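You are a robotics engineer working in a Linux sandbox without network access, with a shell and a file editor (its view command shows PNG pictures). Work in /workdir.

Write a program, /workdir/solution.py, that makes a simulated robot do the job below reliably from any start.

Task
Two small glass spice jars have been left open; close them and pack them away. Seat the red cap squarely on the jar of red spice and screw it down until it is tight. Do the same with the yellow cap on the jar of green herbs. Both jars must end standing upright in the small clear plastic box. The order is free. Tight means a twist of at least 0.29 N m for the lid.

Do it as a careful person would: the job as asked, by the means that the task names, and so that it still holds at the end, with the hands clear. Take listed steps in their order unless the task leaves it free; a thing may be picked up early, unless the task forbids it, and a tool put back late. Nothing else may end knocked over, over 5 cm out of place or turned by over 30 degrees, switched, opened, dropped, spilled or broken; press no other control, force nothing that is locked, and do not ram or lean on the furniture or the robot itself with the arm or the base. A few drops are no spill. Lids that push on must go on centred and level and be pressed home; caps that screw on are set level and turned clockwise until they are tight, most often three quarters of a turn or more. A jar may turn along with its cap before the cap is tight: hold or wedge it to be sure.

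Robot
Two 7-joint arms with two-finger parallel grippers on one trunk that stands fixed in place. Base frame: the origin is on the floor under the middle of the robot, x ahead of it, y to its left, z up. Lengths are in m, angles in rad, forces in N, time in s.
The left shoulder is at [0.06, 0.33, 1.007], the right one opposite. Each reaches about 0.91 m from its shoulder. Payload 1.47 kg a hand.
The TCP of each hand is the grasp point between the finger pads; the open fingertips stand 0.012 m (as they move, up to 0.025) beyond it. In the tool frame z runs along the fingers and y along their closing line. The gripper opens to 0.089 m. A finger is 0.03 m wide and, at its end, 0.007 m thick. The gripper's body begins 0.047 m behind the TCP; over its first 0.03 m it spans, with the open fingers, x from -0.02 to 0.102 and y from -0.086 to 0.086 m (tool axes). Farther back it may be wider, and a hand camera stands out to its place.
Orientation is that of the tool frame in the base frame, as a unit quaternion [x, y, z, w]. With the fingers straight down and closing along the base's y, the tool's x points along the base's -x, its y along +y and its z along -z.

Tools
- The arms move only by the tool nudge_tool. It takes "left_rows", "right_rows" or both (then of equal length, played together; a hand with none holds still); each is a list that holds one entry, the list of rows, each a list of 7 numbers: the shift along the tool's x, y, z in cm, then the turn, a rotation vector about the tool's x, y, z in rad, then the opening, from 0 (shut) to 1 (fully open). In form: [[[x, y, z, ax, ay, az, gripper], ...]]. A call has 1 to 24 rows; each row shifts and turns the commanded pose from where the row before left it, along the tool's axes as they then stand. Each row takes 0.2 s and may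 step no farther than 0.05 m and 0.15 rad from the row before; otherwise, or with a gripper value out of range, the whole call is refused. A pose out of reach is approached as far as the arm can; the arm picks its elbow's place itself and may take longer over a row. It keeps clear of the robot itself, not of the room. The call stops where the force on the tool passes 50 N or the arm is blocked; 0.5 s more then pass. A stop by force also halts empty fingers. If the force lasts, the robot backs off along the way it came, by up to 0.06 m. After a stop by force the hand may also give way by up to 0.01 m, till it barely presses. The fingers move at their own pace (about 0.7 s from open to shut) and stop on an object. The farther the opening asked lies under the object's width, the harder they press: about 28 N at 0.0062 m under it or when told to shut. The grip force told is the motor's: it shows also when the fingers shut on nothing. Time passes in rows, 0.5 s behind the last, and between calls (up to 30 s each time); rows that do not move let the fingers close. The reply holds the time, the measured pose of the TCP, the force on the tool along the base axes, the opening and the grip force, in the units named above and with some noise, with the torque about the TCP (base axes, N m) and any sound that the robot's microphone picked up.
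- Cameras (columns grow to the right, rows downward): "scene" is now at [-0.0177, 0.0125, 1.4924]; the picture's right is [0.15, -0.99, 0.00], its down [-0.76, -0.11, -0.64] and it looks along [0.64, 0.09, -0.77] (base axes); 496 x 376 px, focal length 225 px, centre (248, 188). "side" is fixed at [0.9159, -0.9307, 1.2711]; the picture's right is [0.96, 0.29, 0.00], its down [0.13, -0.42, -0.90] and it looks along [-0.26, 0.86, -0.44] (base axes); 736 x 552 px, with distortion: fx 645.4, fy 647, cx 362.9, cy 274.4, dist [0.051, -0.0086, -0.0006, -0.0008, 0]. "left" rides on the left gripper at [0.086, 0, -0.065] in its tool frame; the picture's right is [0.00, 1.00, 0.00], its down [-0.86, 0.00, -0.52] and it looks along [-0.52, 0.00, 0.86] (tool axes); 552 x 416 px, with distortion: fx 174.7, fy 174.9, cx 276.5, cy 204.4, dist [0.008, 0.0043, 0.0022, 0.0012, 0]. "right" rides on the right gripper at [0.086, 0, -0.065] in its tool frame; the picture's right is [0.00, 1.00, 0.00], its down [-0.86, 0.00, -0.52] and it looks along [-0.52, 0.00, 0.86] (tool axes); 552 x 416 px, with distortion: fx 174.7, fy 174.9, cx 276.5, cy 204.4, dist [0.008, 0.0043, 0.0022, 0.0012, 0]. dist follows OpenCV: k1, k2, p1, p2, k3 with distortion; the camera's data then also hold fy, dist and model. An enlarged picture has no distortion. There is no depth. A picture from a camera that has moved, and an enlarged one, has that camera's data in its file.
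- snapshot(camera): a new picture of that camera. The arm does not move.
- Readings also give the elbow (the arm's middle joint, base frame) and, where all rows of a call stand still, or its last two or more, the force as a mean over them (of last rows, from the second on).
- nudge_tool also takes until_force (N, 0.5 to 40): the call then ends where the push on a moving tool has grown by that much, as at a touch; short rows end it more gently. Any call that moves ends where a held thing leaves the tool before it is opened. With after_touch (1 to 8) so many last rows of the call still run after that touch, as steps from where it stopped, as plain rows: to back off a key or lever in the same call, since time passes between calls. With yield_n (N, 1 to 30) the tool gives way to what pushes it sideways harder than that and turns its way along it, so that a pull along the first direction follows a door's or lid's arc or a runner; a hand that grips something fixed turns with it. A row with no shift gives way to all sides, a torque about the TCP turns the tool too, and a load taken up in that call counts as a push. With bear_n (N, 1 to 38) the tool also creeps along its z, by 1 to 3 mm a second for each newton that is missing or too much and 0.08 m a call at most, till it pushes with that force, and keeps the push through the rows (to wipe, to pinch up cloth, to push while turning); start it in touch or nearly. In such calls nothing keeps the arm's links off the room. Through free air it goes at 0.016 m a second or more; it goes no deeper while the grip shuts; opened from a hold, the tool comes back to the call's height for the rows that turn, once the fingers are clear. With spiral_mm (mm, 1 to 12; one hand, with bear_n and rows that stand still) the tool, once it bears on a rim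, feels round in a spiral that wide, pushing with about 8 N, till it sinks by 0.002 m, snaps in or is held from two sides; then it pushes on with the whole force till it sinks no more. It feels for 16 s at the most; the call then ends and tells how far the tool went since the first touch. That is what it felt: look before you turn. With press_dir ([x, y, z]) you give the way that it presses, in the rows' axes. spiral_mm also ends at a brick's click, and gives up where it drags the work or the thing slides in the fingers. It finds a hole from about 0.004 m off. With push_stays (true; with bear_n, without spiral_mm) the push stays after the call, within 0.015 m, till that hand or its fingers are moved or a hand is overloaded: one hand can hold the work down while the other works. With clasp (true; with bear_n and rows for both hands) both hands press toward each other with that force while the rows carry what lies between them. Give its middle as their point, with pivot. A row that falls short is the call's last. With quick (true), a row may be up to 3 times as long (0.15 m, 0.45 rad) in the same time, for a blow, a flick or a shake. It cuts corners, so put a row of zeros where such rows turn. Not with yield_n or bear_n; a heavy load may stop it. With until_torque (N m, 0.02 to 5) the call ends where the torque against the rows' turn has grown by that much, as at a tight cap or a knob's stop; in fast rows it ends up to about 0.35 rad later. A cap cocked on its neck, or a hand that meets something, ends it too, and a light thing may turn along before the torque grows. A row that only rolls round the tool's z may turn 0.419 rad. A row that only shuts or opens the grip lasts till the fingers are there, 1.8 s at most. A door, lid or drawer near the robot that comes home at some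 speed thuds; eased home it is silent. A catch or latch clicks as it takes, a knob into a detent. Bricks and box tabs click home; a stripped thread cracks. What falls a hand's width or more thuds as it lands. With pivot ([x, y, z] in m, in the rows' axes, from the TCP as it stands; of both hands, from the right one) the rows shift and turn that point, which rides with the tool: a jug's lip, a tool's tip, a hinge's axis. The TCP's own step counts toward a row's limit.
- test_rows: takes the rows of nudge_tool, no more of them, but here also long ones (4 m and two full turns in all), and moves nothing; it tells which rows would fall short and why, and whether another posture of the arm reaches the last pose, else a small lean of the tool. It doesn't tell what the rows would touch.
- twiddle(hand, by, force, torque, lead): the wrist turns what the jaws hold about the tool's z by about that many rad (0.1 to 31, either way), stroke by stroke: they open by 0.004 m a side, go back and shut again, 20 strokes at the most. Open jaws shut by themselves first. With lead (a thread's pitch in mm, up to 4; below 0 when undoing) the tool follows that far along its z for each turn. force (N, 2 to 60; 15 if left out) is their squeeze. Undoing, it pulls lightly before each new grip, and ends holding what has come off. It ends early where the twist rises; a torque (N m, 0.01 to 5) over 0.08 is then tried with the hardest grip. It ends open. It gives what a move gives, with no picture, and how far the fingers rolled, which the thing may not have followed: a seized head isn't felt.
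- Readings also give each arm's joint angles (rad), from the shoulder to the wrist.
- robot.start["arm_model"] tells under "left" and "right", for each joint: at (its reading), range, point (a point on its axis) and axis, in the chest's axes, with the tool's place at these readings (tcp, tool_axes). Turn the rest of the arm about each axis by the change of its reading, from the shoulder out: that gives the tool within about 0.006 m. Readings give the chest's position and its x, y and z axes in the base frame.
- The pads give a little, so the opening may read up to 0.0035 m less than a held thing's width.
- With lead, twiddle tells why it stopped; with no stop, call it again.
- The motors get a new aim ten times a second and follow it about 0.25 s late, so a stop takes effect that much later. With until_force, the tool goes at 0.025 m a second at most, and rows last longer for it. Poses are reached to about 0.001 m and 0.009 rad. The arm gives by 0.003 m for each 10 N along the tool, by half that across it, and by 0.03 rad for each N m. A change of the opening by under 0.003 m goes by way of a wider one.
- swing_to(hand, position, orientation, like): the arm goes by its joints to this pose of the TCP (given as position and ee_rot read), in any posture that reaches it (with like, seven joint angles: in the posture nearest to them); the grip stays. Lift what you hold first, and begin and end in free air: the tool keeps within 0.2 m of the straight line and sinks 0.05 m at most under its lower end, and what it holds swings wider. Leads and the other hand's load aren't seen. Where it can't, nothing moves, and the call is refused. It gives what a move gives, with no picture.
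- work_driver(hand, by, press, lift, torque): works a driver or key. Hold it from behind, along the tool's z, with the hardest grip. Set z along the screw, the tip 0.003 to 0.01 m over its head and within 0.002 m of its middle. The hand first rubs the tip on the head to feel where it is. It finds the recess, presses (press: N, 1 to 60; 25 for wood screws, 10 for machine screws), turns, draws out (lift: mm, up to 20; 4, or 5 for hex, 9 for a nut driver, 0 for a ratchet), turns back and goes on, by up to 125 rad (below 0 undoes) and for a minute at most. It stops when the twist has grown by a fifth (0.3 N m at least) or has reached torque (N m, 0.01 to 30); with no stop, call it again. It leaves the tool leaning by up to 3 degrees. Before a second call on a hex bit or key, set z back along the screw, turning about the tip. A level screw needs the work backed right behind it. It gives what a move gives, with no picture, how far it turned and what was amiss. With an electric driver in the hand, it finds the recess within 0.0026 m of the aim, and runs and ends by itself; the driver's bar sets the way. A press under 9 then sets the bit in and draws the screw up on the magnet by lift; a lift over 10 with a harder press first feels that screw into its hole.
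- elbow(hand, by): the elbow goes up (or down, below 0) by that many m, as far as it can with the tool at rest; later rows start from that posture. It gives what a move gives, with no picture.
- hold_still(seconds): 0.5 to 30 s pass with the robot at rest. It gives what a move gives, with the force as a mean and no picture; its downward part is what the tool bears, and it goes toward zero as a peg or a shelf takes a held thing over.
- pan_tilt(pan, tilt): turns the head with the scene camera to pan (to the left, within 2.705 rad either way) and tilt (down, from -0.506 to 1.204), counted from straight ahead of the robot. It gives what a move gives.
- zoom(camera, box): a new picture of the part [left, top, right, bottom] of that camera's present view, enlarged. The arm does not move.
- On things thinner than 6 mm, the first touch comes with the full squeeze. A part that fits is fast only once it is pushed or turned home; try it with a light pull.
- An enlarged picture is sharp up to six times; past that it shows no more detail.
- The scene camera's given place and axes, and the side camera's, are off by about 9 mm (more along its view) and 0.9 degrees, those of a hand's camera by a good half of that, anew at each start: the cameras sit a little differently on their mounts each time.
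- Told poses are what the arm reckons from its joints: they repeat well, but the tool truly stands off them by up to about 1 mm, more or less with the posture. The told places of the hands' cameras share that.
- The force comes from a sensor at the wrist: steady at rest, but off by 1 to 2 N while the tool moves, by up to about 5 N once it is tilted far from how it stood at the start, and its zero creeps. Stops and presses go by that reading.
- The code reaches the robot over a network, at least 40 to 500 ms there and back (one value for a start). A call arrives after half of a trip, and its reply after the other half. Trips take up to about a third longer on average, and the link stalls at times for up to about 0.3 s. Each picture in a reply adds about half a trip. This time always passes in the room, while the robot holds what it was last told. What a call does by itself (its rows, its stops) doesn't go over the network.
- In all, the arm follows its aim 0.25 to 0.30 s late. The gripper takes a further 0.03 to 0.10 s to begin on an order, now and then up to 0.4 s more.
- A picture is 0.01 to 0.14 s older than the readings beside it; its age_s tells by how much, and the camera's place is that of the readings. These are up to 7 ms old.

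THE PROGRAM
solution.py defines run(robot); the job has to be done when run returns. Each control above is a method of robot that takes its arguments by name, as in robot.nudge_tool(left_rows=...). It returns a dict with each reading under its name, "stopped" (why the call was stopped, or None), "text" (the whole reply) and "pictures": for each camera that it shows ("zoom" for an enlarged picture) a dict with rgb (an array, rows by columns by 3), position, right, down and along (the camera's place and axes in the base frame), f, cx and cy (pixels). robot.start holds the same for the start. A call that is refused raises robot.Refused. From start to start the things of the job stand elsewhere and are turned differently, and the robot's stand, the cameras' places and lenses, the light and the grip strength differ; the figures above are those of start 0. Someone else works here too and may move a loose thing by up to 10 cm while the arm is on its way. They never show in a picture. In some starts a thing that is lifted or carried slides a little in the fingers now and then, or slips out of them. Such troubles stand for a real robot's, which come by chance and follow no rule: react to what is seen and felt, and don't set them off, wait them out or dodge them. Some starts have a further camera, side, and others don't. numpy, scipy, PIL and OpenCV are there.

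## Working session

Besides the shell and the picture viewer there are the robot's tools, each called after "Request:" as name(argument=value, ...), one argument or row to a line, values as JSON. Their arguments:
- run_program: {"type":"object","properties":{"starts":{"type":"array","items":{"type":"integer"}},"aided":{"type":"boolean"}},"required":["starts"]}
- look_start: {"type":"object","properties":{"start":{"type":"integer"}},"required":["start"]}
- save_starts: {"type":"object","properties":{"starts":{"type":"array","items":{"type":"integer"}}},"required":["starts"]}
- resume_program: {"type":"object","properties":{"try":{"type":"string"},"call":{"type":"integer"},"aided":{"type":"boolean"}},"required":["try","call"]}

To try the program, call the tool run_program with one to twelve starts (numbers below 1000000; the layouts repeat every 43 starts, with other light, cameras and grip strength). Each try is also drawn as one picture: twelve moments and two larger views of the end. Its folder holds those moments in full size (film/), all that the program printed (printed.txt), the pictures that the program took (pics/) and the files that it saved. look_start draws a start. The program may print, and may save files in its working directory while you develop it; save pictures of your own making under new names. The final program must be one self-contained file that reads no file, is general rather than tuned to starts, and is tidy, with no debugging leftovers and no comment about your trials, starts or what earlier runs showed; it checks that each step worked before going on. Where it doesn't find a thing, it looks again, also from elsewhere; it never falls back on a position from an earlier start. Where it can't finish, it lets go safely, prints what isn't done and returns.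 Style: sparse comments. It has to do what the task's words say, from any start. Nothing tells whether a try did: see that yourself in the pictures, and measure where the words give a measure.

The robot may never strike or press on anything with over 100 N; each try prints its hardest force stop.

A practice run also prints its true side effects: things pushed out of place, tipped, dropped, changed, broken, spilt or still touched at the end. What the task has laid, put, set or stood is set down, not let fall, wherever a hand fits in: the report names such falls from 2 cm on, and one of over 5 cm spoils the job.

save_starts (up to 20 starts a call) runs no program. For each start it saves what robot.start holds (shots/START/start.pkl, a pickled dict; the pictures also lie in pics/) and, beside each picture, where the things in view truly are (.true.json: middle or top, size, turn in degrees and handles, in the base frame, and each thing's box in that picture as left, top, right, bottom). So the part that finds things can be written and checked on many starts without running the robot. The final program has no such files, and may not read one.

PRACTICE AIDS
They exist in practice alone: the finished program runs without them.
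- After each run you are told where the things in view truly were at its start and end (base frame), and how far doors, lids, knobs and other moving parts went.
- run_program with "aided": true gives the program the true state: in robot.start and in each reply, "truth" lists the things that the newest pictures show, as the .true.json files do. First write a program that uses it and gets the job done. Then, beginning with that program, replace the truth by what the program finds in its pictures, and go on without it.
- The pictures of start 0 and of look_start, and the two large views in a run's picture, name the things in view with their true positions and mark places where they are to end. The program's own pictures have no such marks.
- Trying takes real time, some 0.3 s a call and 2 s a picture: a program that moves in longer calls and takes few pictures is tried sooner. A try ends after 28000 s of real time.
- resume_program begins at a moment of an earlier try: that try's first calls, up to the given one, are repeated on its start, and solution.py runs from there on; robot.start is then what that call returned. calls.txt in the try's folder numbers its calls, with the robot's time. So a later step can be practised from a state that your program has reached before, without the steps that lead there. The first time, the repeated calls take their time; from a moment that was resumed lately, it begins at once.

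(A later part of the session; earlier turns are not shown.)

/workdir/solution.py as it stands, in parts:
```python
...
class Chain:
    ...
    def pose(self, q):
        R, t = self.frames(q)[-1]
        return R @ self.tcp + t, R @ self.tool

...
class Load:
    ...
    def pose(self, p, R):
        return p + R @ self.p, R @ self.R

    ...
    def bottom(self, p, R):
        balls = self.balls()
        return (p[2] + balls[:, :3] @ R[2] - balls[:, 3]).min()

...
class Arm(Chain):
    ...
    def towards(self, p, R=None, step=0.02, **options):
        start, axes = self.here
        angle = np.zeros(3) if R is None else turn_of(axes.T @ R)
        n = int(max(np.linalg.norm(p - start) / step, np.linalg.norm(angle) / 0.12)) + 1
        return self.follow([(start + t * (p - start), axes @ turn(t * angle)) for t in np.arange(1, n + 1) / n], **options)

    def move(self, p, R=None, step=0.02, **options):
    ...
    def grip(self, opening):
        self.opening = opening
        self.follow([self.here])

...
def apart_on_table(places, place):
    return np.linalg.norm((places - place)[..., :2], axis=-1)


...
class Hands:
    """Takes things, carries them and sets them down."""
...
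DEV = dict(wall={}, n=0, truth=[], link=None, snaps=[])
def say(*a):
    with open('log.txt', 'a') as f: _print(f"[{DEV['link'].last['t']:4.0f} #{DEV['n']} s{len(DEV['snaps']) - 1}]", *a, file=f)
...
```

```bash
cd /workdir && cat src/c2_find.py src/e_look.py
```

```text
def ring(radius, z, half=(0, 0)):
    """A circle, or a rectangle with its corners rounded by the radius."""
    angles = (np.arange(32) + 0.5) * np.pi / 16
    around = np.column_stack([np.cos(angles), np.sin(angles)])
    return np.column_stack([radius * around + np.sign(around) * half, np.full(32, z)])


def drum(radius, low, high):
    return np.vstack([ring(radius, low), ring(radius, high)])


def lattice(*spans):
    return np.stack(np.meshgrid(*spans, indexing="ij"), -1).reshape(-1, len(spans))


def placed(points, P, R):
    return points @ R.swapaxes(-1, -2) + P[..., None, :]


class Part:
    """A convex solid, the colours along its outline, and spots that show the first of them.

    Its measures take a view and a stack of poses, and give a share and how much of it could be seen.
    """

    def __init__(self, corners, colours, spots):
        self.corners, self.colours, self.spots = corners, colours, spots

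    def outline(self, view, P, R):
        """Pixels of the outline at nearby poses, and the pixel step per metre outward."""
        p, axes = P[len(P) // 2], R[len(P) // 2]
        pixels = view.project(placed(self.corners, p, axes))
        hull = cv2.convexHull(pixels.astype(np.float32), returnPoints=False)[:, 0]
        hull = np.append(hull, hull[0])
        sides = np.diff(pixels[hull], axis=0)
        arc = np.append(0, np.cumsum(np.linalg.norm(sides, axis=1) + 1e-9))
        along = (np.arange(64) + 0.5) / 64 * arc[-1]
        points = np.column_stack([np.interp(along, arc, column) for column in self.corners[hull].T])
        outward = unit(sides[np.searchsorted(arc, along) - 1] @ [[0, -1], [1, 0]] + 1e-12)
        depth = np.maximum((placed(points, p, axes) - view.eye) @ view.axes[:, 2], 0.02)
        return view.project(placed(points, P, R)), outward * view.f[0] / depth[:, None]

    def filled(self, view, P, R):
        pixels = view.project(placed(self.spots, P, R))
        seen = view.read(view.open, pixels)
        return (seen * view.read(view.colour(self.colours[0]), pixels)).mean(1), seen.mean(1)

    def edged(self, view, P, R, blur=0.003, glare=0.0):
        """Glare is how much an edge counts that has none of its colours."""
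        pixels, outward = self.outline(view, P, R)
        step = outward * np.maximum(blur, 1.1 / np.linalg.norm(outward, axis=1))[:, None]
        inner, outer = pixels - step, pixels + step
        seen = view.read(view.open, inner) * view.read(view.open, outer)
        change = np.linalg.norm((view.read(view.tint, inner) - view.read(view.tint, outer)) * [1, 1, 0.5], axis=2)
        colour = np.maximum(view.read(view.colour(*self.colours), inner), glare)
        return (seen * colour * change / (change + 0.2)).mean(1), seen.mean(1)

    def alone(self, view, P, R):
        pixels, outward = self.outline(view, P, R)
        seen = view.read(view.open, pixels + 0.009 * outward)
        return (seen * (1 - view.read(view.colour(self.colours[0]), pixels + 0.009 * outward))).mean(1), seen.mean(1)


class Rim:
    """The glass ring of an open jar's mouth."""

    def edged(self, view, P, R, blur=0.003, glare=0.0):
        pixel = np.linalg.norm(P[0] + JAR_H * R[0, :, 2] - view.eye) / view.f[0]
        step = 0.0015 + max(blur, 1.5 * pixel)
        inner, on, outer = (view.project(placed(ring(MOUTH_R + d, JAR_H - 0.001), P, R)) for d in (-step, 0, step))
        glass = view.colour("glass")
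        ridge = view.read(glass, on) - (view.read(glass, inner) + view.read(glass, outer)) / 2
        seen = view.read(view.open, on)
        return (seen * np.tanh(3 * ridge)).mean(1), seen.mean(1)


def agreement(measure, views, P, R, **options):
    """Mean of a measure over the views that show the poses, near views counting more."""
    total, weight = np.zeros(len(P)), np.full(len(P), 0.15)
    for view in views:
        share, seen = measure(view, P, R, **options)
        near = np.clip(0.35 / np.linalg.norm(P - view.eye, axis=1), 0, 1.5) ** 2
        total, weight = total + near * share, weight + near * seen
    return total / weight


def likeness(parts, views, P, R, blur=0.003):
    edges = max(np.mean([agreement(part.edged, views, P, R, blur=blur) for part in parts]), 0)
    return np.sqrt(edges * agreement(parts[0].filled, views, P, R) * agreement(parts[0].alone, views, P, R))[0]


def settle(parts, views, poses, x, spread, glare=0.0):
    """Refine the numbers x of a pose on ever finer lattices."""
    x, spread = np.array(x, float), np.array(spread, float)
    size = 7 if np.count_nonzero(spread) < 3 else 5
    steps = lattice(*(np.linspace(-1, 1, size) if free else [0] for free in spread))
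    while spread[0] > 0.0003:
        P, R = poses(x + steps * spread)
        blur = np.clip(0.6 * spread[0], 0.001, 0.008)
        x = x + spread * steps[sum(agreement(part.edged, views, P, R, blur=blur, glare=glare) for part in parts).argmax()]
        spread *= 2.8 / size
    return x


def cap_part(colour, low=0.0):
    corners = np.vstack([drum(CAP_R - 0.0003, low + 0.0005, low + CAP_H - 0.002), ring(CAP_R - 0.0018, low + CAP_H)])
    return Part(corners, [colour], np.vstack([ring(0.012, low + CAP_H)[::4], [0, 0, low + CAP_H / 2]]))


class Thing:
    """One of the job's things, and how it was last seen: p is the middle of its foot, R are its axes."""

    SPACING, HALO, CROWDED, TILTS = 0.007, 3.0, 0.5, [0]

    def __init__(self, name, parts, radius, height, least):
        self.name, self.parts, self.radius, self.height, self.least = name, parts, radius, height, least
        self.p, self.R, self.moves, self.alarms = None, np.eye(3), 0, 0

    middle = property(lambda self: self.p + self.R[:, 2] * self.height / 2)
    tilt = property(lambda self: np.arccos(np.clip(self.R[2, 2], -1, 1)))
    upright = property(lambda self: self.tilt < 0.1)

    def poses(self, X, level):
        """Feet and axes for rows of x and y of its middle, yaw and tilt, as it rests on that level."""
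        R = turn(X[:, 2:3] * UP) @ turn(X[:, 3:] * [0, 1, 0])
        rest = self.radius * np.abs(np.sin(X[:, 3])) + self.height / 2 * np.abs(np.cos(X[:, 3]))
        return np.column_stack([X[:, :2], level + rest]) - R[:, :, 2] * self.height / 2, R

    def yaws(self, tilt):
        return COMPASS if np.sin(tilt) > 0.1 else [0]

    def fit(self, views, room, x):
        """The best resting pose near x, and how well it fits the views."""
        level = room.floor(self, np.array([[*x[:2], 0]]))[0]
        spread = [0.012, 0.012, 0.3 * (len(self.yaws(x[3])) > 1), 0.25 * (0.1 < x[3] < 1.5)]
        x = settle(self.parts, views, lambda X: self.poses(X, level), x, spread)
        P, R = self.poses(x[None], level)
        return likeness(self.parts, views, P, R), P[0], R[0]

    def adopt(self, fit, p, R, demand=1.0):
        if fit > demand * self.least:
            self.p, self.R = p, R
        return fit > demand * self.least

    def shown(self, views):
        """The share of its outline that the best of the views can show."""
        return max((self.parts[0].edged(view, self.p[None], self.R[None])[1][0] for view in views), default=0)

    def stance(self):
        return [*self.middle[:2], bearing(self.R[:, 1]) - np.pi / 2, self.tilt]

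    def confirm(self, views, room):
        """Refine its place, if the views show it about where it is thought to be. Each alarm makes the next harder."""
        there = self.adopt(*self.fit(views, room, self.stance()), 0.85 ** min(self.alarms, 2))
        self.alarms += not there
        return there

    def strayed(self, views, room):
        """Whether the views show it somewhere else instead."""
        if self.fit(views, room, self.stance())[0] > 0.8 * self.least:
            return False
        fit, p, _ = self.search(views, room, self.tilt, self.p)
        elsewhere = fit > (1.2 + 0.4 * self.alarms) * self.least and np.linalg.norm(p - self.p) > 0.02
        self.alarms += elsewhere
        return elsewhere

    def search(self, views, room, tilt, near=None):
        """Its best fit with that tilt: on all the open table, or within 0.13 m of a place."""
        low, high = room.bounds() if near is None else (near[:2] - 0.13, near[:2] + 0.13)
        X = lattice(*(np.arange(a, b, self.SPACING) for a, b in zip(low, high)))
        X = X[(room.read(room.edge, X) > 0.005) & (room.read(room.bulky, X) < self.CROWDED)]
        X = np.vstack([np.column_stack([X, np.tile([yaw, tilt], (len(X), 1))]) for yaw in self.yaws(tilt)])
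        if not len(X):
            return 0, None, None
        P, R = self.poses(X, room.level)
        first = self.parts[0]
        centre = first.spots.mean(0)
        around = Part(None, first.colours, centre + (first.spots[::2] - centre) * [self.HALO, self.HALO, 1])
        promise = agreement(first.filled, views, P, R) * (1 - agreement(around.filled, views, P, R))
        guesses = []
        while promise.max() > 0.1 and len(guesses) < 30:
            i = promise.argmax()
            guesses.append((likeness(self.parts, views, P[i, None], R[i, None], 0.005), i))
            promise[np.linalg.norm(P - P[i], axis=1) < 0.6 * self.radius] = 0
        return max([self.fit(views, room, X[i]) for _, i in sorted(guesses)[-4:]], key=first_of, default=(0, None, None))

    def find(self, views, room, tilts=(0,), demand=1.0):
        return self.adopt(*max([self.search(views, room, tilt) for tilt in tilts], key=self.credit), demand)

    def credit(self, found):
        """Things stay upright more often than not."""
        fit, _, R = found
        return fit and fit * (0.95 + 0.05 * R[2, 2])

    def distance(self, points):
        local = (points - self.p) @ self.R
        beside = np.hypot(local[..., 0], local[..., 1]) - self.radius
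        beyond = np.abs(local[..., 2] - self.height / 2) - self.height / 2
        return np.hypot(np.maximum(beside, 0), np.maximum(beyond, 0))

    def covers(self, points, margin):
        return self.distance(points) < margin

    def balls(self):
        """Balls that cover it, in its own frame."""
        layers = np.linspace(0.009, self.height - 0.009, int(self.height / 0.02) + 1)
        return np.array([[*p, 0.009] for z in layers for p in ring(self.radius - 0.008, z)[::4]])


class Cap(Thing):
    TILTS = [0, np.pi / 2]

    def __init__(self, colour):
        super().__init__(f"{colour} cap", [cap_part(colour)], CAP_R, CAP_H, 0.45)
        self.colour, self.worn = colour, False

    def find(self, views, room, *options):
        return self.worn or super().find(views, room, *options)

    def grips(self):
        """Pitch, height and depth of the grips that suit it, the best first."""
        grips = [(pitch, 0.0025 + 0.01 * np.sin(pitch) + 0.015 * np.cos(pitch), 0.014) for pitch in (DOWN, 1.15, 0.85, 0.55)]
        return grips if self.tilt < 2 else [(pitch - np.pi, CAP_H - height, depth) for pitch, height, depth in grips]


class Jar(Thing):
    TILTS = [0, np.pi / 2]

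    def __init__(self, contents, cap):
        self.body = Part(drum(JAR_R - 0.001, 0.002, 0.067), [contents, "label"], np.vstack([ring(0.01, 0.066)[::4], [0, 0, 0.066]]))
        self.top = cap_part(cap.colour, CLOSED_H - CAP_H)
        super().__init__(f"jar of {contents}", [self.body, Rim()], JAR_R, JAR_H, 0.29)
        self.cap, self.tight, self.stowed, self.turned, self.setbacks = cap, False, False, 0.0, 0

    capped = property(lambda self: self.cap.worn)

    def wear_cap(self, worn):
        self.cap.worn = worn
        self.parts, self.height, self.least = ([self.top, self.body], CLOSED_H, 0.36) if worn else ([self.body, Rim()], JAR_H, 0.29)
        if worn:
            self.cap.p = None

    def find(self, views, room, *options):
        """A cap that is neither tight nor on the table may sit on the jar."""
        if not self.tight and self.cap.p is None:
            self.wear_cap(True)
            fit, p, R = self.search(views, room, 0)
            if fit > self.cap.least and likeness([self.top], views, p[None], R[None], 0.005) > self.cap.least:
                return self.adopt(fit, p, R)
            self.wear_cap(False)
        return super().find(views, room, *options)

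    def grips(self):
        heights = [0.052] if not self.upright else [0.068, 0.093] if self.tight else [0.066]
        grips = [(pitch, height, 0.01) for pitch in (DOWN, 1.15, 0.85, 0.6, 0.42, 0.28) for height in heights]
        return grips + [(0.46, heights[-1], 0.015)]

    def mouth(self, view):
        """The middle of its rim in this close view, by the outline of the cap or of the neck, which is full of lines."""
        span = np.arange(-0.008, 0.0081, 0.0005)
        P = self.p + lattice(span, span, [0])
        R = np.tile(np.eye(3), (len(P), 1, 1))
        if self.capped:
            fit = self.top.edged(view, P, R, 0.0015, 0.7)[0]
        else:
            slope = np.linalg.norm(np.gradient(view.tint, axis=(0, 1)), axis=(0, 3))
            lines = cv2.GaussianBlur(slope / (slope + 0.3), (0, 0), 2)
            pixels, outward = Part(drum(0.0175, 0.0895, JAR_H), None, None).outline(view, P, R)
            fit = (view.read(lines, pixels - 0.002 * outward) - view.read(lines, pixels + 0.002 * outward)).mean(1)
        return P[fit.argmax()] + JAR_H * UP


class Box(Thing):
    SPACING, HALO, CROWDED = 0.015, 2.0, 2.0

    def __init__(self):
        rim, floor = ring(0.02, BOX_H, BOX_RIM - 0.02), ring(0.015, 0.0, BOX_FLOOR - 0.013)
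        walls = Part(np.vstack([rim, floor]), ["haze"], (0.7 * rim + 0.3 * floor)[::2] * [0.92, 0.86, 1])
        super().__init__("box", [walls], BOX_RIM[0], BOX_H, 0.42)

    def yaws(self, tilt):
        return COMPASS[:6]

    def outside(self, points, rise):
        """Signed distance from the walls at that share of their height."""
        corner = np.abs((points - self.p) @ self.R[:, :2]) - BOX_FLOOR - rise * (BOX_RIM - BOX_FLOOR) + 0.015
        return np.linalg.norm(np.maximum(corner, 0), axis=-1) + np.minimum(corner.max(-1), 0) - 0.015

    def distance(self, points):
        height = points[..., 2] - self.p[2]
        wall = np.hypot(self.outside(points, np.clip(height / BOX_H, 0, 1)[..., None]), np.maximum(height - BOX_H, 0))
        return np.minimum(wall, np.hypot(self.outside(points, 1), height - BOX_H))

    def covers(self, points, margin):
        return self.outside(points, 1) < margin


class Scout:
    """Looks at the table with the hands' cameras."""

    def __init__(self, link, arms, things):
        self.link, self.arms, self.things = link, arms, things
        self.room = Room(USUAL_TABLE, things)
        self.planner, self.focus = Planner(self.room), None

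    def view(self, arm, picture=None):
        """A new view of the table; what the arms hide is left out."""
        picture = picture or self.link.call("snapshot", camera=arm.side)["pictures"][arm.side]
        view = View(picture, arm.side, arm.mount, arm.cast, [each.shape() for each in self.arms])
        self.room.carve(view)
        return view

    def close_up(self, arm):
        """A new view of what is between the fingers."""
        return View(self.link.call("snapshot", camera=arm.side)["pictures"][arm.side], arm.side, arm.mount, arm.cast)

    def check(self, views, thing, expected):
        """Make sure that the thing stands about where expected, and that nothing near it has been moved."""
        self.focus = expected
        if thing.shown(views) > 0.5 and not (thing.confirm(views, self.room) and np.linalg.norm(thing.p - expected) < 0.018):
            raise Failed(f"the {thing.name} is not where it was")
        for other in self.near(thing.p):
            if not any(arm.holds() and other.covers(arm.p, 0.01) for arm in self.arms) and other.strayed(views, self.room):
                raise Failed(f"the {other.name} has been moved")

    def near(self, place):
        return [thing for thing in self.things if thing.p is not None and np.linalg.norm(thing.p - place) < 0.25]

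    def park(self, arm):
        side = np.sign(arm.shoulder[1])
        places = [arm.shoulder + offset for offset in ([0.26, 0.08 * side, 0.10], [0.30, 0.12 * side, 0.12])]
        if min(np.linalg.norm(arm.p - place) for place in places) > 0.02:
            paths = [[(place, facing(azimuth, DOWN))] for place in places for azimuth in COMPASS]
            self.planner.travel(arm, self.planner.plans(arm, paths, [(arm.hand(), ())]))

    def look_at(self, arm, target, aside, pitch, distance):
        """A view of the target from about this direction, counted from the shoulder's, in a list; none if out of reach."""
        self.park(arm.other)
        radial = bearing(target - arm.shoulder)
        choices = lattice([0, -0.3, 0.3, -0.6, 0.6], [0, -0.17, 0.17], [0, 0.06, 0.12, 0.2])
        axes = [facing(radial + aside + yaw, pitch + lean) for yaw, lean, _ in choices]
        paths = [[(target - back * heading(radial) - R @ (distance * GAZE + CAMERA), R)] for R, back in zip(axes, choices[:, 2])]
        plans = self.planner.plans(arm, paths, [(arm.hand(), ())], -np.abs(choices) @ [1, 1.4, 3])
        try:
            self.planner.travel(arm, [plan for plan in plans if plan.ease > 0.5])
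        except Blocked:
            return []
        return [self.view(arm)]

    def reachable(self, arm):
        return self.room.wood() & (np.linalg.norm((self.room.grid - arm.shoulder)[..., :2], axis=2) < 0.85)

    def look_further(self, arm):
        """A view of the part of the table that has been seen least."""
        wanted = ndimage.binary_erosion(self.reachable(arm), iterations=8)
        cover = np.where(wanted, ndimage.uniform_filter(self.room.cover, 17), np.inf)
        return self.look_at(arm, self.room.grid.reshape(-1, 3)[cover.argmin()], 0, 0.8, 0.4) if wanted.any() else []

    def survey(self):
        pictures = self.link.robot.start["pictures"]
        views = [self.view(arm, pictures[arm.side]) for arm in self.arms]
        self.room.carve(View(pictures["scene"]))
        for arm in self.arms[::-1]:
            middle = self.room.grid[self.reachable(arm)].mean(0)
            for direction in ((1.3, 0.84, 0.40), (0, 0.96, 0.42), (-1.3, 0.84, 0.40), (np.pi, DOWN, 0.38)):
                views += self.look_at(arm, middle, *direction)
            views += self.look_further(arm)
        mounts, level = calibrate(views, self.room.level)
        self.room = self.planner.room = Room(level, self.things)
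        for arm in self.arms:
            own = [view for view in views if view.side == arm.side]
            arm.mount, arm.cast = mounts[arm.side], np.median([view.cast for view in own], 0)
            for view in own:
                view.cast, view.maps = arm.cast, {}
                self.room.carve(view)
        self.room.update()
        for thing in self.things:
            thing.find(views, self.room)
        self.room.update()

    def nearest(self, place):
        return min(self.arms, key=lambda arm: np.linalg.norm(arm.shoulder - place))

    def tour(self, place):
        """Ever more views: first about the place, if there is one, then of all the table, then from other sides."""
        if place is not None:
            arm = self.nearest(place)
            yield self.look_at(arm, place, 0.8, 1.0, 0.32) + self.look_at(arm, place, -0.8, 1.0, 0.32)
            yield self.look_at(arm, place, np.pi, DOWN, 0.34)
        self.room.cover[self.room.edge > 0] = 1e-3
        for arm in self.arms * 2:
            yield self.look_further(arm) + self.look_further(arm)

    def seek(self, missing):
        """Look until the missing things, and all near the place last worked at, are found anew, upright or not."""
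        near = [] if self.focus is None else self.near(self.focus)
        things, views = [thing for thing in self.things if thing in missing + near], []
        for more, demand in zip(self.tour(self.focus), (1.3, 1.2, 1.15, 1.1, 1.05, 1.0)):
            views += more
            self.room.update()
            if len(views) > 1:
                things = [thing for thing in things if not thing.find(views, self.room, thing.TILTS, demand)]
            if not things:
                break
        for thing in things:
            thing.p = None
        self.room.update()
```

```bash
cd /workdir && awk '/^\[ *(3[0-9][0-9]|4[0-9][0-9]|5[0-9][0-9]|6[0-6][0-9]) /' runs/023_start10/log.txt | cut -c1-170; echo; awk '/^\[ *(3[3-9][0-9]|4[0-6][0-9]) /' runs/023_start25/log.txt | cut -c1-170
```

```text
[ 310 #136 s20] confirm box 0.61 [-0.6 -1.1] yaw -0.5 
[ 328 #140 s21] confirm jar of spice 0.49 [ 2.9 -0.  -0.3] tilt 0/0 
[ 334 #142 s22] confirm jar of spice 0.56 [ 1.1  0.5 -0.3] tilt 0/0 
[ 340 #144 s22] take jar of spice right pitch 66 z 78 move 39cm lift 2 ease 0.58 w 0.0416 F 27.9 force [-0.5 -0.2  3.2] 
[ 349 #147 s22] lower True z 88.1 
[ 349 #147 s22] PRINT Looking again: the jar of spice has slid in the right hand.
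[ 352 #149 s22] lower True z 88.0 
[ 375 #160 s24] find box 0.63 [-0.6  0.4] yaw -0.8 
[ 375 #160 s24] find jar of spice* 0.65 [ 0.1  0.8 -0.3] tilt 0/0 
[ 386 #164 s25] confirm box 0.61 [ 0.4 -0.7] yaw -0.3 
[ 402 #168 s26] confirm jar of spice 0.52 [ 2.5  0.1 -0.3] tilt 0/0 
[ 409 #170 s27] confirm jar of spice 0.57 [ 1.3  0.8 -0.3] tilt 0/0 
[ 414 #172 s27] take jar of spice right pitch 66 z 77 move 11cm lift 2 ease 0.58 w 0.0416 F 28.0 force [-0.6  0.   0.7] 
[ 419 #175 s27] lower False z 83.2 
[ 421 #177 s28] confirm box 0.57 [ 0.6 -0.2] yaw -0.5 
[ 424 #179 s29] confirm box 0.53 [ 1.7 -1.2] yaw -0.8 
[ 433 #182 s29] lower True z 85.9 
[ 439 #186 s30] confirm jar of spice 0.57 [ 2.8 -0.7 -0.3] tilt 0/0 
[ 484 #193 s31] confirm yellow cap 0.75 [-0.5 -1.3 -0.3] tilt 0/0 
[ 491 #195 s32] confirm yellow cap 0.81 [ 0.3 -1.1 -0.3] tilt 0/0 
[ 496 #197 s32] take yellow cap left pitch 66 z 31 move 7cm lift 2 ease 0.58 w 0.0387 F 28.0 force [0.1 0.2 0.1] 
[ 506 #203 s32] lower True z 30.4 
[ 512 #207 s33] confirm yellow cap 0.75 [ 0.2 -1.1 -0.3] tilt 0/0 
[ 528 #213 s34] confirm jar of herbs 0.62 [-0.2  0.5 -0.3] tilt 0/0 
[ 534 #215 s35] confirm jar of herbs 0.67 [-1.1  1.6 -0.3] tilt 0/0 
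[ 540 #217 s35] take jar of herbs right pitch 10 z 49 ease 1.00 w 0.0429 F 27.4 force [-0.9 -0.6 -0.3] 
[ 540 #218 s36] mouth [ 0.6  0.2 -0.3] tilt 0/0 body [ 1.5 -1.5  0. ] 
[ 549 #222 s37] confirm yellow cap 0.79 [-1.7 -0.7 -0.3] tilt 0/0 
[ 554 #224 s38] confirm yellow cap 0.83 [-0.9 -0.2 -0.3] tilt 0/0 
[ 560 #226 s38] take yellow cap left pitch 90 z 26 ease 0.91 w 0.0387 F 28.0 force [0.2 0.2 0.1] 
[ 564 #228 s38]    text nudge_tool ['stopped in row 11 (left hand): the held thing left the tool; the commanded pose is now the measured one']
[ 564 #228 s38] PRINT Looking again: the left hand did not get there: stopped in row 11 (left hand): the held thing left the tool; the commanded pose is now the measured 
[ 593 #242 s40] find yellow cap 0.80 [-0.2  0.1 -0.3] tilt 0/0 
[ 593 #242 s40] find jar of herbs 0.67 [-0.9  1.  -0.3] tilt 0/0 
[ 614 #249 s41] confirm jar of herbs 0.61 [-0.2  0.7 -0.3] tilt 0/0 
[ 620 #251 s42] confirm jar of herbs 0.69 [-0.6  1.8 -0.3] tilt 0/0 
[ 626 #253 s42] take jar of herbs right pitch 10 z 49 ease 1.00 w 0.0416 F 27.6 force [-1.2 -0.3 -0.2] 
[ 626 #254 s43] mouth [ 1.4  0.4 -0.3] tilt 0/0 body [ 1.5 -1.5  0. ] 
[ 634 #258 s44] confirm yellow cap 0.79 [-0.2 -1.6 -0.3] tilt 0/0 
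[ 639 #260 s45] confirm yellow cap 0.83 [ 0.4 -1.9 -0.3] tilt 0/0 
[ 645 #262 s45] take yellow cap left pitch 90 z 27 ease 0.88 w 0.0385 F 28.0 force [0.1 0.2 0.4] 
[ 652 #268 s47] refit yellow cap 0.87 d [0.  0.1 0. ] err [ 0.6 -2.1 -0.2] tilt 0/1 -> [ 0.7 -2.1 -0.2] tilt 0/1 
[ 657 #270 s47] lower True z 127.0 
[ 663 #271 s47]    text nudge_tool ['the left tool went since the first touch: [-0.0011, -0.0025, -0.0112]']
[ 663 #271 s47] seat z 89.1 force [0.7 0.  0.6] err [ 0.1 -2.2 -0.3] tilt 0/0 

[ 333 #159 s23] confirm box 0.66 [-1.1  0.5] yaw -0.2 
[ 354 #165 s24] confirm jar of spice 0.56 [-1.1  0.7 -0.1] tilt 0/0 
[ 359 #167 s25] confirm jar of spice 0.64 [-0.3  0.2 -0.1] tilt 0/0 
[ 364 #169 s25] take jar of spice right pitch 90 z 79 move 22cm lift 2 ease 0.57 w 0.0428 F 21.7 force [ 0.2 -0.5 -0.3] 
[ 369 #172 s25] lower True z 100.1 
[ 369 #172 s25] PRINT Looking again: the jar of spice has slid in the right hand.
[ 371 #174 s25] lower True z 100.1 
[ 395 #187 s27] find box 0.72 [-1.5  1.3] yaw 0.5 
[ 395 #187 s27] find jar of spice* 0.67 [-1.4  1.1 -0.1] tilt 0/0 
[ 404 #190 s27] look_at right FAILED (array([ 0.3, -0.4,  0.8]), 0, 1.1, 0.3) 
[ 424 #193 s28] confirm jar of spice 0.60 [-1.5  1.6 -0.1] tilt 0/0 
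[ 429 #195 s29] confirm jar of spice 0.68 [-2.   1.8 -0.1] tilt 0/0 
[ 434 #197 s29] take jar of spice right pitch 90 z 104 move 10cm lift 2 ease 0.68 w 0.0389 F 21.3 force [ 0.2 -0.4  0.1] 
[ 438 #200 s29] lower False z 109.4 
[ 440 #202 s30] confirm box 0.70 [-2.6  4.5] yaw 0.5 
[ 443 #204 s31] confirm box 0.67 [-2.9  1.4] yaw -0.2 
[ 450 #207 s31] lower True z 113.2 
[ 455 #211 s32] confirm jar of spice 0.60 [-2.3  2.1 -0.1] tilt 0/0 
[ 468 #216 s33] confirm jar of herbs 0.50 [ 0.4 -1.1 -0.1] tilt 0/0 
```

View /workdir/runs/023_start10/film.png

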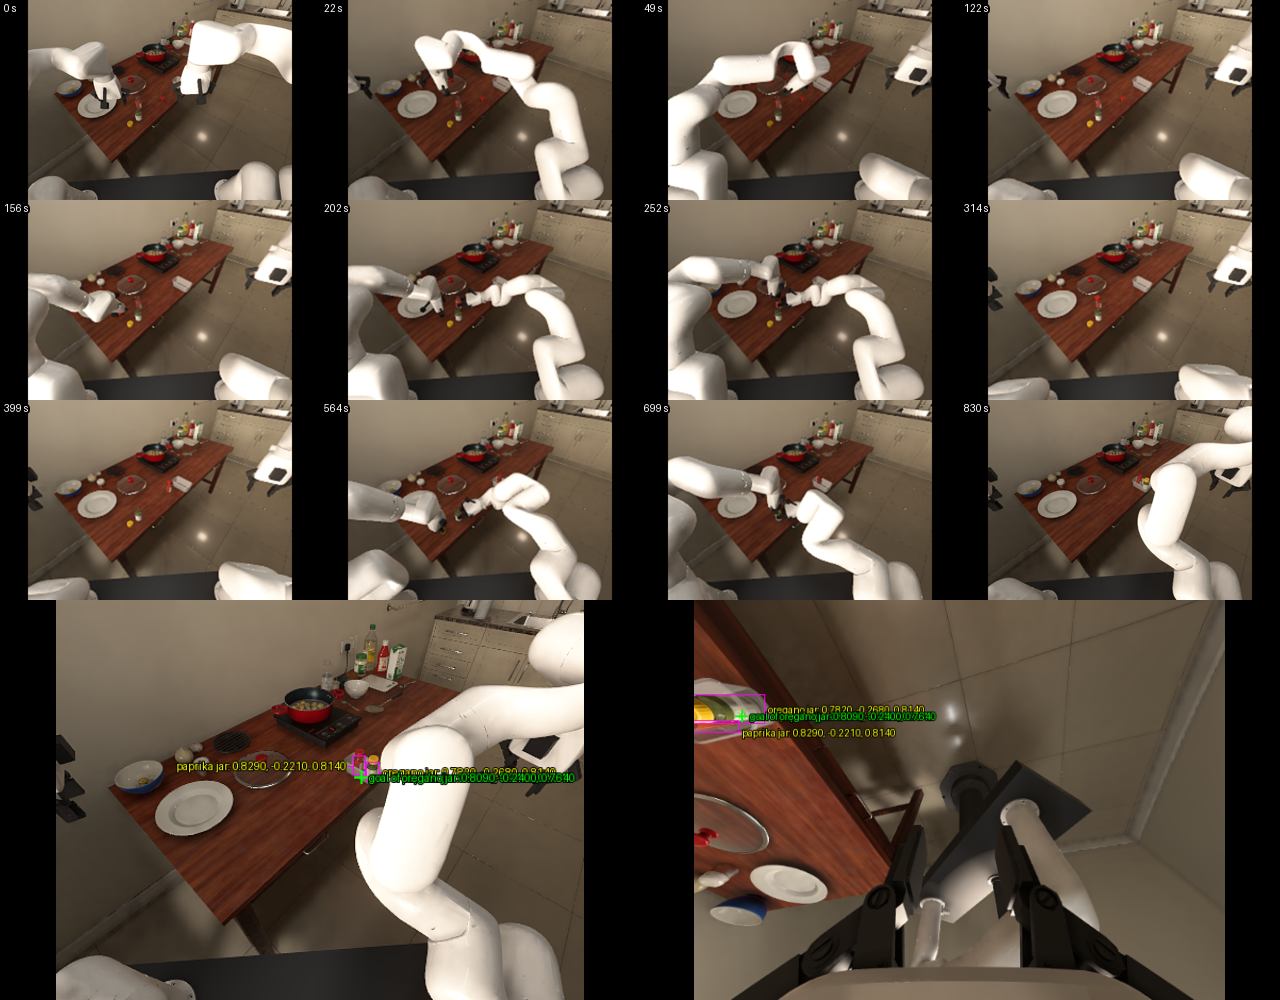

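```bash
cd /workdir && cat mk.sh && cat > src/x_drop.py <<'EOF'


# ---- development: let things fall to practise the recovery ----
LIMIT = 1400
_carry = Hands.carry
def carry(self, arm, poses):
    if 'rng' not in DEV:
        DEV['rng'] = rng = np.random.default_rng(int(abs(arm.link.robot.start['left_position'][0]) * 1e4))
        DEV['drops'] = {Cap: [int(rng.integers(2)), rng.choice([0, 0.4, 0.7, 0.85, 1.0])], Jar: [int(rng.integers(2)), rng.choice([0, 0.2, 0.4, 0.6, 0.8, 1.0])]}
    for p, R in poses:
        load = arm.load; todo = DEV['drops'][type(load.thing)]
        if min(load.bottom(p, R), load.bottom(*arm.here)) > self.room.level + 0.06 and apart_on_table(p, arm.p) > 0.04:
            todo[0] -= 1
            if todo[0] == -1:
                arm.move(arm.p + todo[1] * (p - arm.p), step=0.015)
                say('DROP', load.thing.name, todo[1], 'from', load.pose(*arm.here)[0] * 1000)
                arm.opening = arm.width + 0.008; arm.towards(p, R, step=0.012); arm.grip(0.0)
        _carry(self, arm, [(p, R)])
Hands.carry = carry
EOF
./mk.sh && cat src/x_drop.py >> solution.py && python -m pyflakes solution.py; cat fake.py | head -70; free -m
```

```text
#!/bin/sh
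cd /workdir
P="src/a_kin.py src/b_arm.py src/c1_view.py src/c2_find.py src/c3_room.py src/d_plan.py src/e_look.py src/f_job.py"
if [ "$1" = final ]; then cat $P > solution.py; else cat $P src/x_log.py > solution.py; fi
python3 -m py_compile solution.py && wc -l solution.py
1734 solution.py
"""Kinematic stand-in for the robot, with rooms drawn from the layouts, to test planning only."""
from dev import *
exec(boot('a_kin','b_arm','c1_view','c2_find','c3_room','d_plan','e_look','f_job'))
np.set_printoptions(precision=2,suppress=True,linewidth=200)
CACHE=pickle.load(open('cache.pkl','rb')) if not os.path.exists('T.pkl') else None
if CACHE: pickle.dump({k:v[3] for k,v in CACHE.items()},open('T.pkl','wb'))
TT=pickle.load(open('T.pkl','rb'))
class Fake:
    class Refused(Exception): pass
    def __init__(s,n):
        s.start=pickle.load(open(f'shots/{n}/start.pkl','rb')); s.st=dict(s.start); s.C={k:Chain(s.start,k) for k in ('left','right')}; s.moved=0; s.calls=0
    def put(s,h,q):
        p,R=s.C[h].pose(q); s.moved+=np.abs(q-s.st[h+'_joint angles']).max(); s.calls+=1
        s.st.update({h+'_joint angles':q,h+'_position':p[0],h+'_ee_rot':Rotation.from_matrix(R[0]).as_quat(),'stopped':None}); return s.st
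    def swing_to(s,hand,position,orientation,like): return s.put(hand,np.array(like))
    def nudge_tool(s,left_rows=None,right_rows=None,**k):
        h='left' if left_rows else 'right'; q=np.array(s.st[h+'_joint angles']); p,R=(a[0] for a in s.C[h].pose(q))
        for r in (left_rows or right_rows)[0]:
            p=p+R@r[:3]/100; R=R@turn(r[3:6]); q=s.C[h].solve(q,p,R)[0][0]
        s.st[h+'_gripper_width']=max(r[6]*OPEN,0.041)
        return s.put(h,q)
def layout(n):
    if n in TT: T=dict(TT[n])
    else:
        o=truth(n)
        if len(o['lids'])<2: o['lids']=truth(52)['lids']
        T=dict(paprika=o['paprika'][:2],oregano=o['oregano'][:2],box=o['box'],yaw=o['yaw'],red=o['lids'][0][:2],yellow=o['lids'][1][:2])
    return {k:np.array(v,float) for k,v in T.items()}
def build(n,jiggle=None):
    T=layout(n); job=Job(Fake(n)); room=job.room
    u=unit(T['red']-T['yellow']); a=round(bearing(u)/(np.pi/4))*np.pi/4; u=heading(a)[:2]; v=heading(a+np.pi/2)[:2]
    plate=T['yellow']-0.045*u+0.31*v
    U,V=(room.grid[...,:2]-plate)@u,(room.grid[...,:2]-plate)@v
    room.edge=np.minimum.reduce([V+0.40,U+0.173,0.38-V,1.55-U])
    d=np.hypot(U,V); dl=np.hypot(U-0.315,V+0.005)
    H=np.maximum.reduce([(d<0.14)*np.clip(0.05+1.2*(0.14-d),0,0.16),(dl<0.13)*(0.02+0.4*(0.13-dl)),0.16*((U>0.59)&(V>-0.115)|(V>0.15)|(U<-0.19)&(V>-0.4)&(room.grid[...,0]>0.2)&(abs(a)>1.5))])
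    room.field=(ndimage.distance_transform_edt(np.arange(30)>=np.round(H[::2,::2,None]*100))-0.5)*0.01
    room.update=lambda:None
    th=dict(zip(('box','red','yellow','paprika','oregano'),room.things))
    for k,t in th.items(): t.p=np.array([*T[k],0.76])
    job.box.R=turn(np.radians(T['yaw'])*UP)
    if jiggle is not None:
        rng=np.random.default_rng(jiggle*100+n); k=list(th)[rng.integers(5)]; t=th[k]
        for _ in range(100):
            p=t.p+rng.uniform(0.05,0.1)*heading(rng.uniform(0,6.28))
            if min(room.read(room.edge,p[None])[0],room.distance(p[None]+0.015*UP,[t])[0])>0.035 and not job.box.covers(p,0.02): t.p=p; break
        job.jig=k
    return job
Scout.check=lambda *a:None
Scout.view=Scout.close_up=Scout.survey=lambda *a,**k:None
Jar.mouth=lambda s,v:s.p+JAR_H*UP
Hands.feel_slide=lambda *a:None
def _lower(s,depth,force=3): s.move(s.p-(depth-0.012+0.003*(force<3))*UP); return True
Arm.lower=_lower
def _screw(s,c,jar,az): jar.tight=True
Capping.screw=_screw
Load.refit=lambda *a:0.0
class Stop(Exception): pass
def _rec(s): raise Stop('recover')
Job.free_hands=_rec
Job.review=lambda s:None
OUT=[]
print_=print
def print(*a): OUT.append(str(a))
def wrap_(cls,name,after):
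    f=getattr(cls,name)
    def g(s,*a,**k):
        r=f(s,*a,**k); OUT.append(after(s,r,*a,**k)); return r
    setattr(cls,name,g)
def _t(s,r,arm,th,*a):
               total        used        free      shared  buff/cache   available
Mem:            3984         349        3498          13         362        3634
Swap:              0           0           0
python3.13: No module named pyflakes
```

```bash
cd /workdir && (nohup sh -c 'for i in $(seq 1 150); do free -m | sed -n 2p; sleep 30; done' > mem.txt 2>&1 &) ; (OMP_NUM_THREADS=1 nohup nice -n 15 python fake.py 1 > fake_j1.txt 2>&1 &) ; sleep 2; tail -25 fake.py
```

```text
OUT=[]
print_=print
def print(*a): OUT.append(str(a))
def wrap_(cls,name,after):
    f=getattr(cls,name)
    def g(s,*a,**k):
        r=f(s,*a,**k); OUT.append(after(s,r,*a,**k)); return r
    setattr(cls,name,g)
def _t(s,r,arm,th,*a):
    R=r.poses[2][1]; m=f"{th.name.split()[-1 if 'jar' in th.name else 0][:3]}:{arm.side[0]}{np.degrees(np.arcsin(np.clip(-R[2,2],-1,1))):.0f}"
    if hasattr(r,'goal'): m+=f"h{(r.poses[2][0][2]-.76)*1000:.0f}>{apart_on_table(r.goal[0],th.p)*100:.0f}cm^{(r.poses[3][0][2]-r.poses[2][0][2])*100:.0f}"
    return m+f"({r.ease:.2f})"
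wrap_(Hands,'take',_t)
wrap_(Job,'pack',lambda *a:'|')
def trial(a):
    n,j=a; job=build(n,j); OUT.clear(); t=time.process_time()
    try: job.work()
    except (Failed,Stop) as e:
        import traceback; OUT.append(f'FAILED {e} '+'>'.join(f.name for f in traceback.extract_tb(e.__traceback__) if f.name not in('g','trial')))
    return f"{n:2d} {getattr(job,'jig','')} {' '.join(OUT)} {time.process_time()-t:.0f}s"
if __name__=='__main__':
    from multiprocessing import Pool
    j=None if sys.argv[1]=='-' else int(sys.argv[1])
    with Pool(2) as p:
        for r in p.imap(trial,[(int(n),j) for n in sys.argv[2:] or range(43)]): print_(r,flush=True)
```

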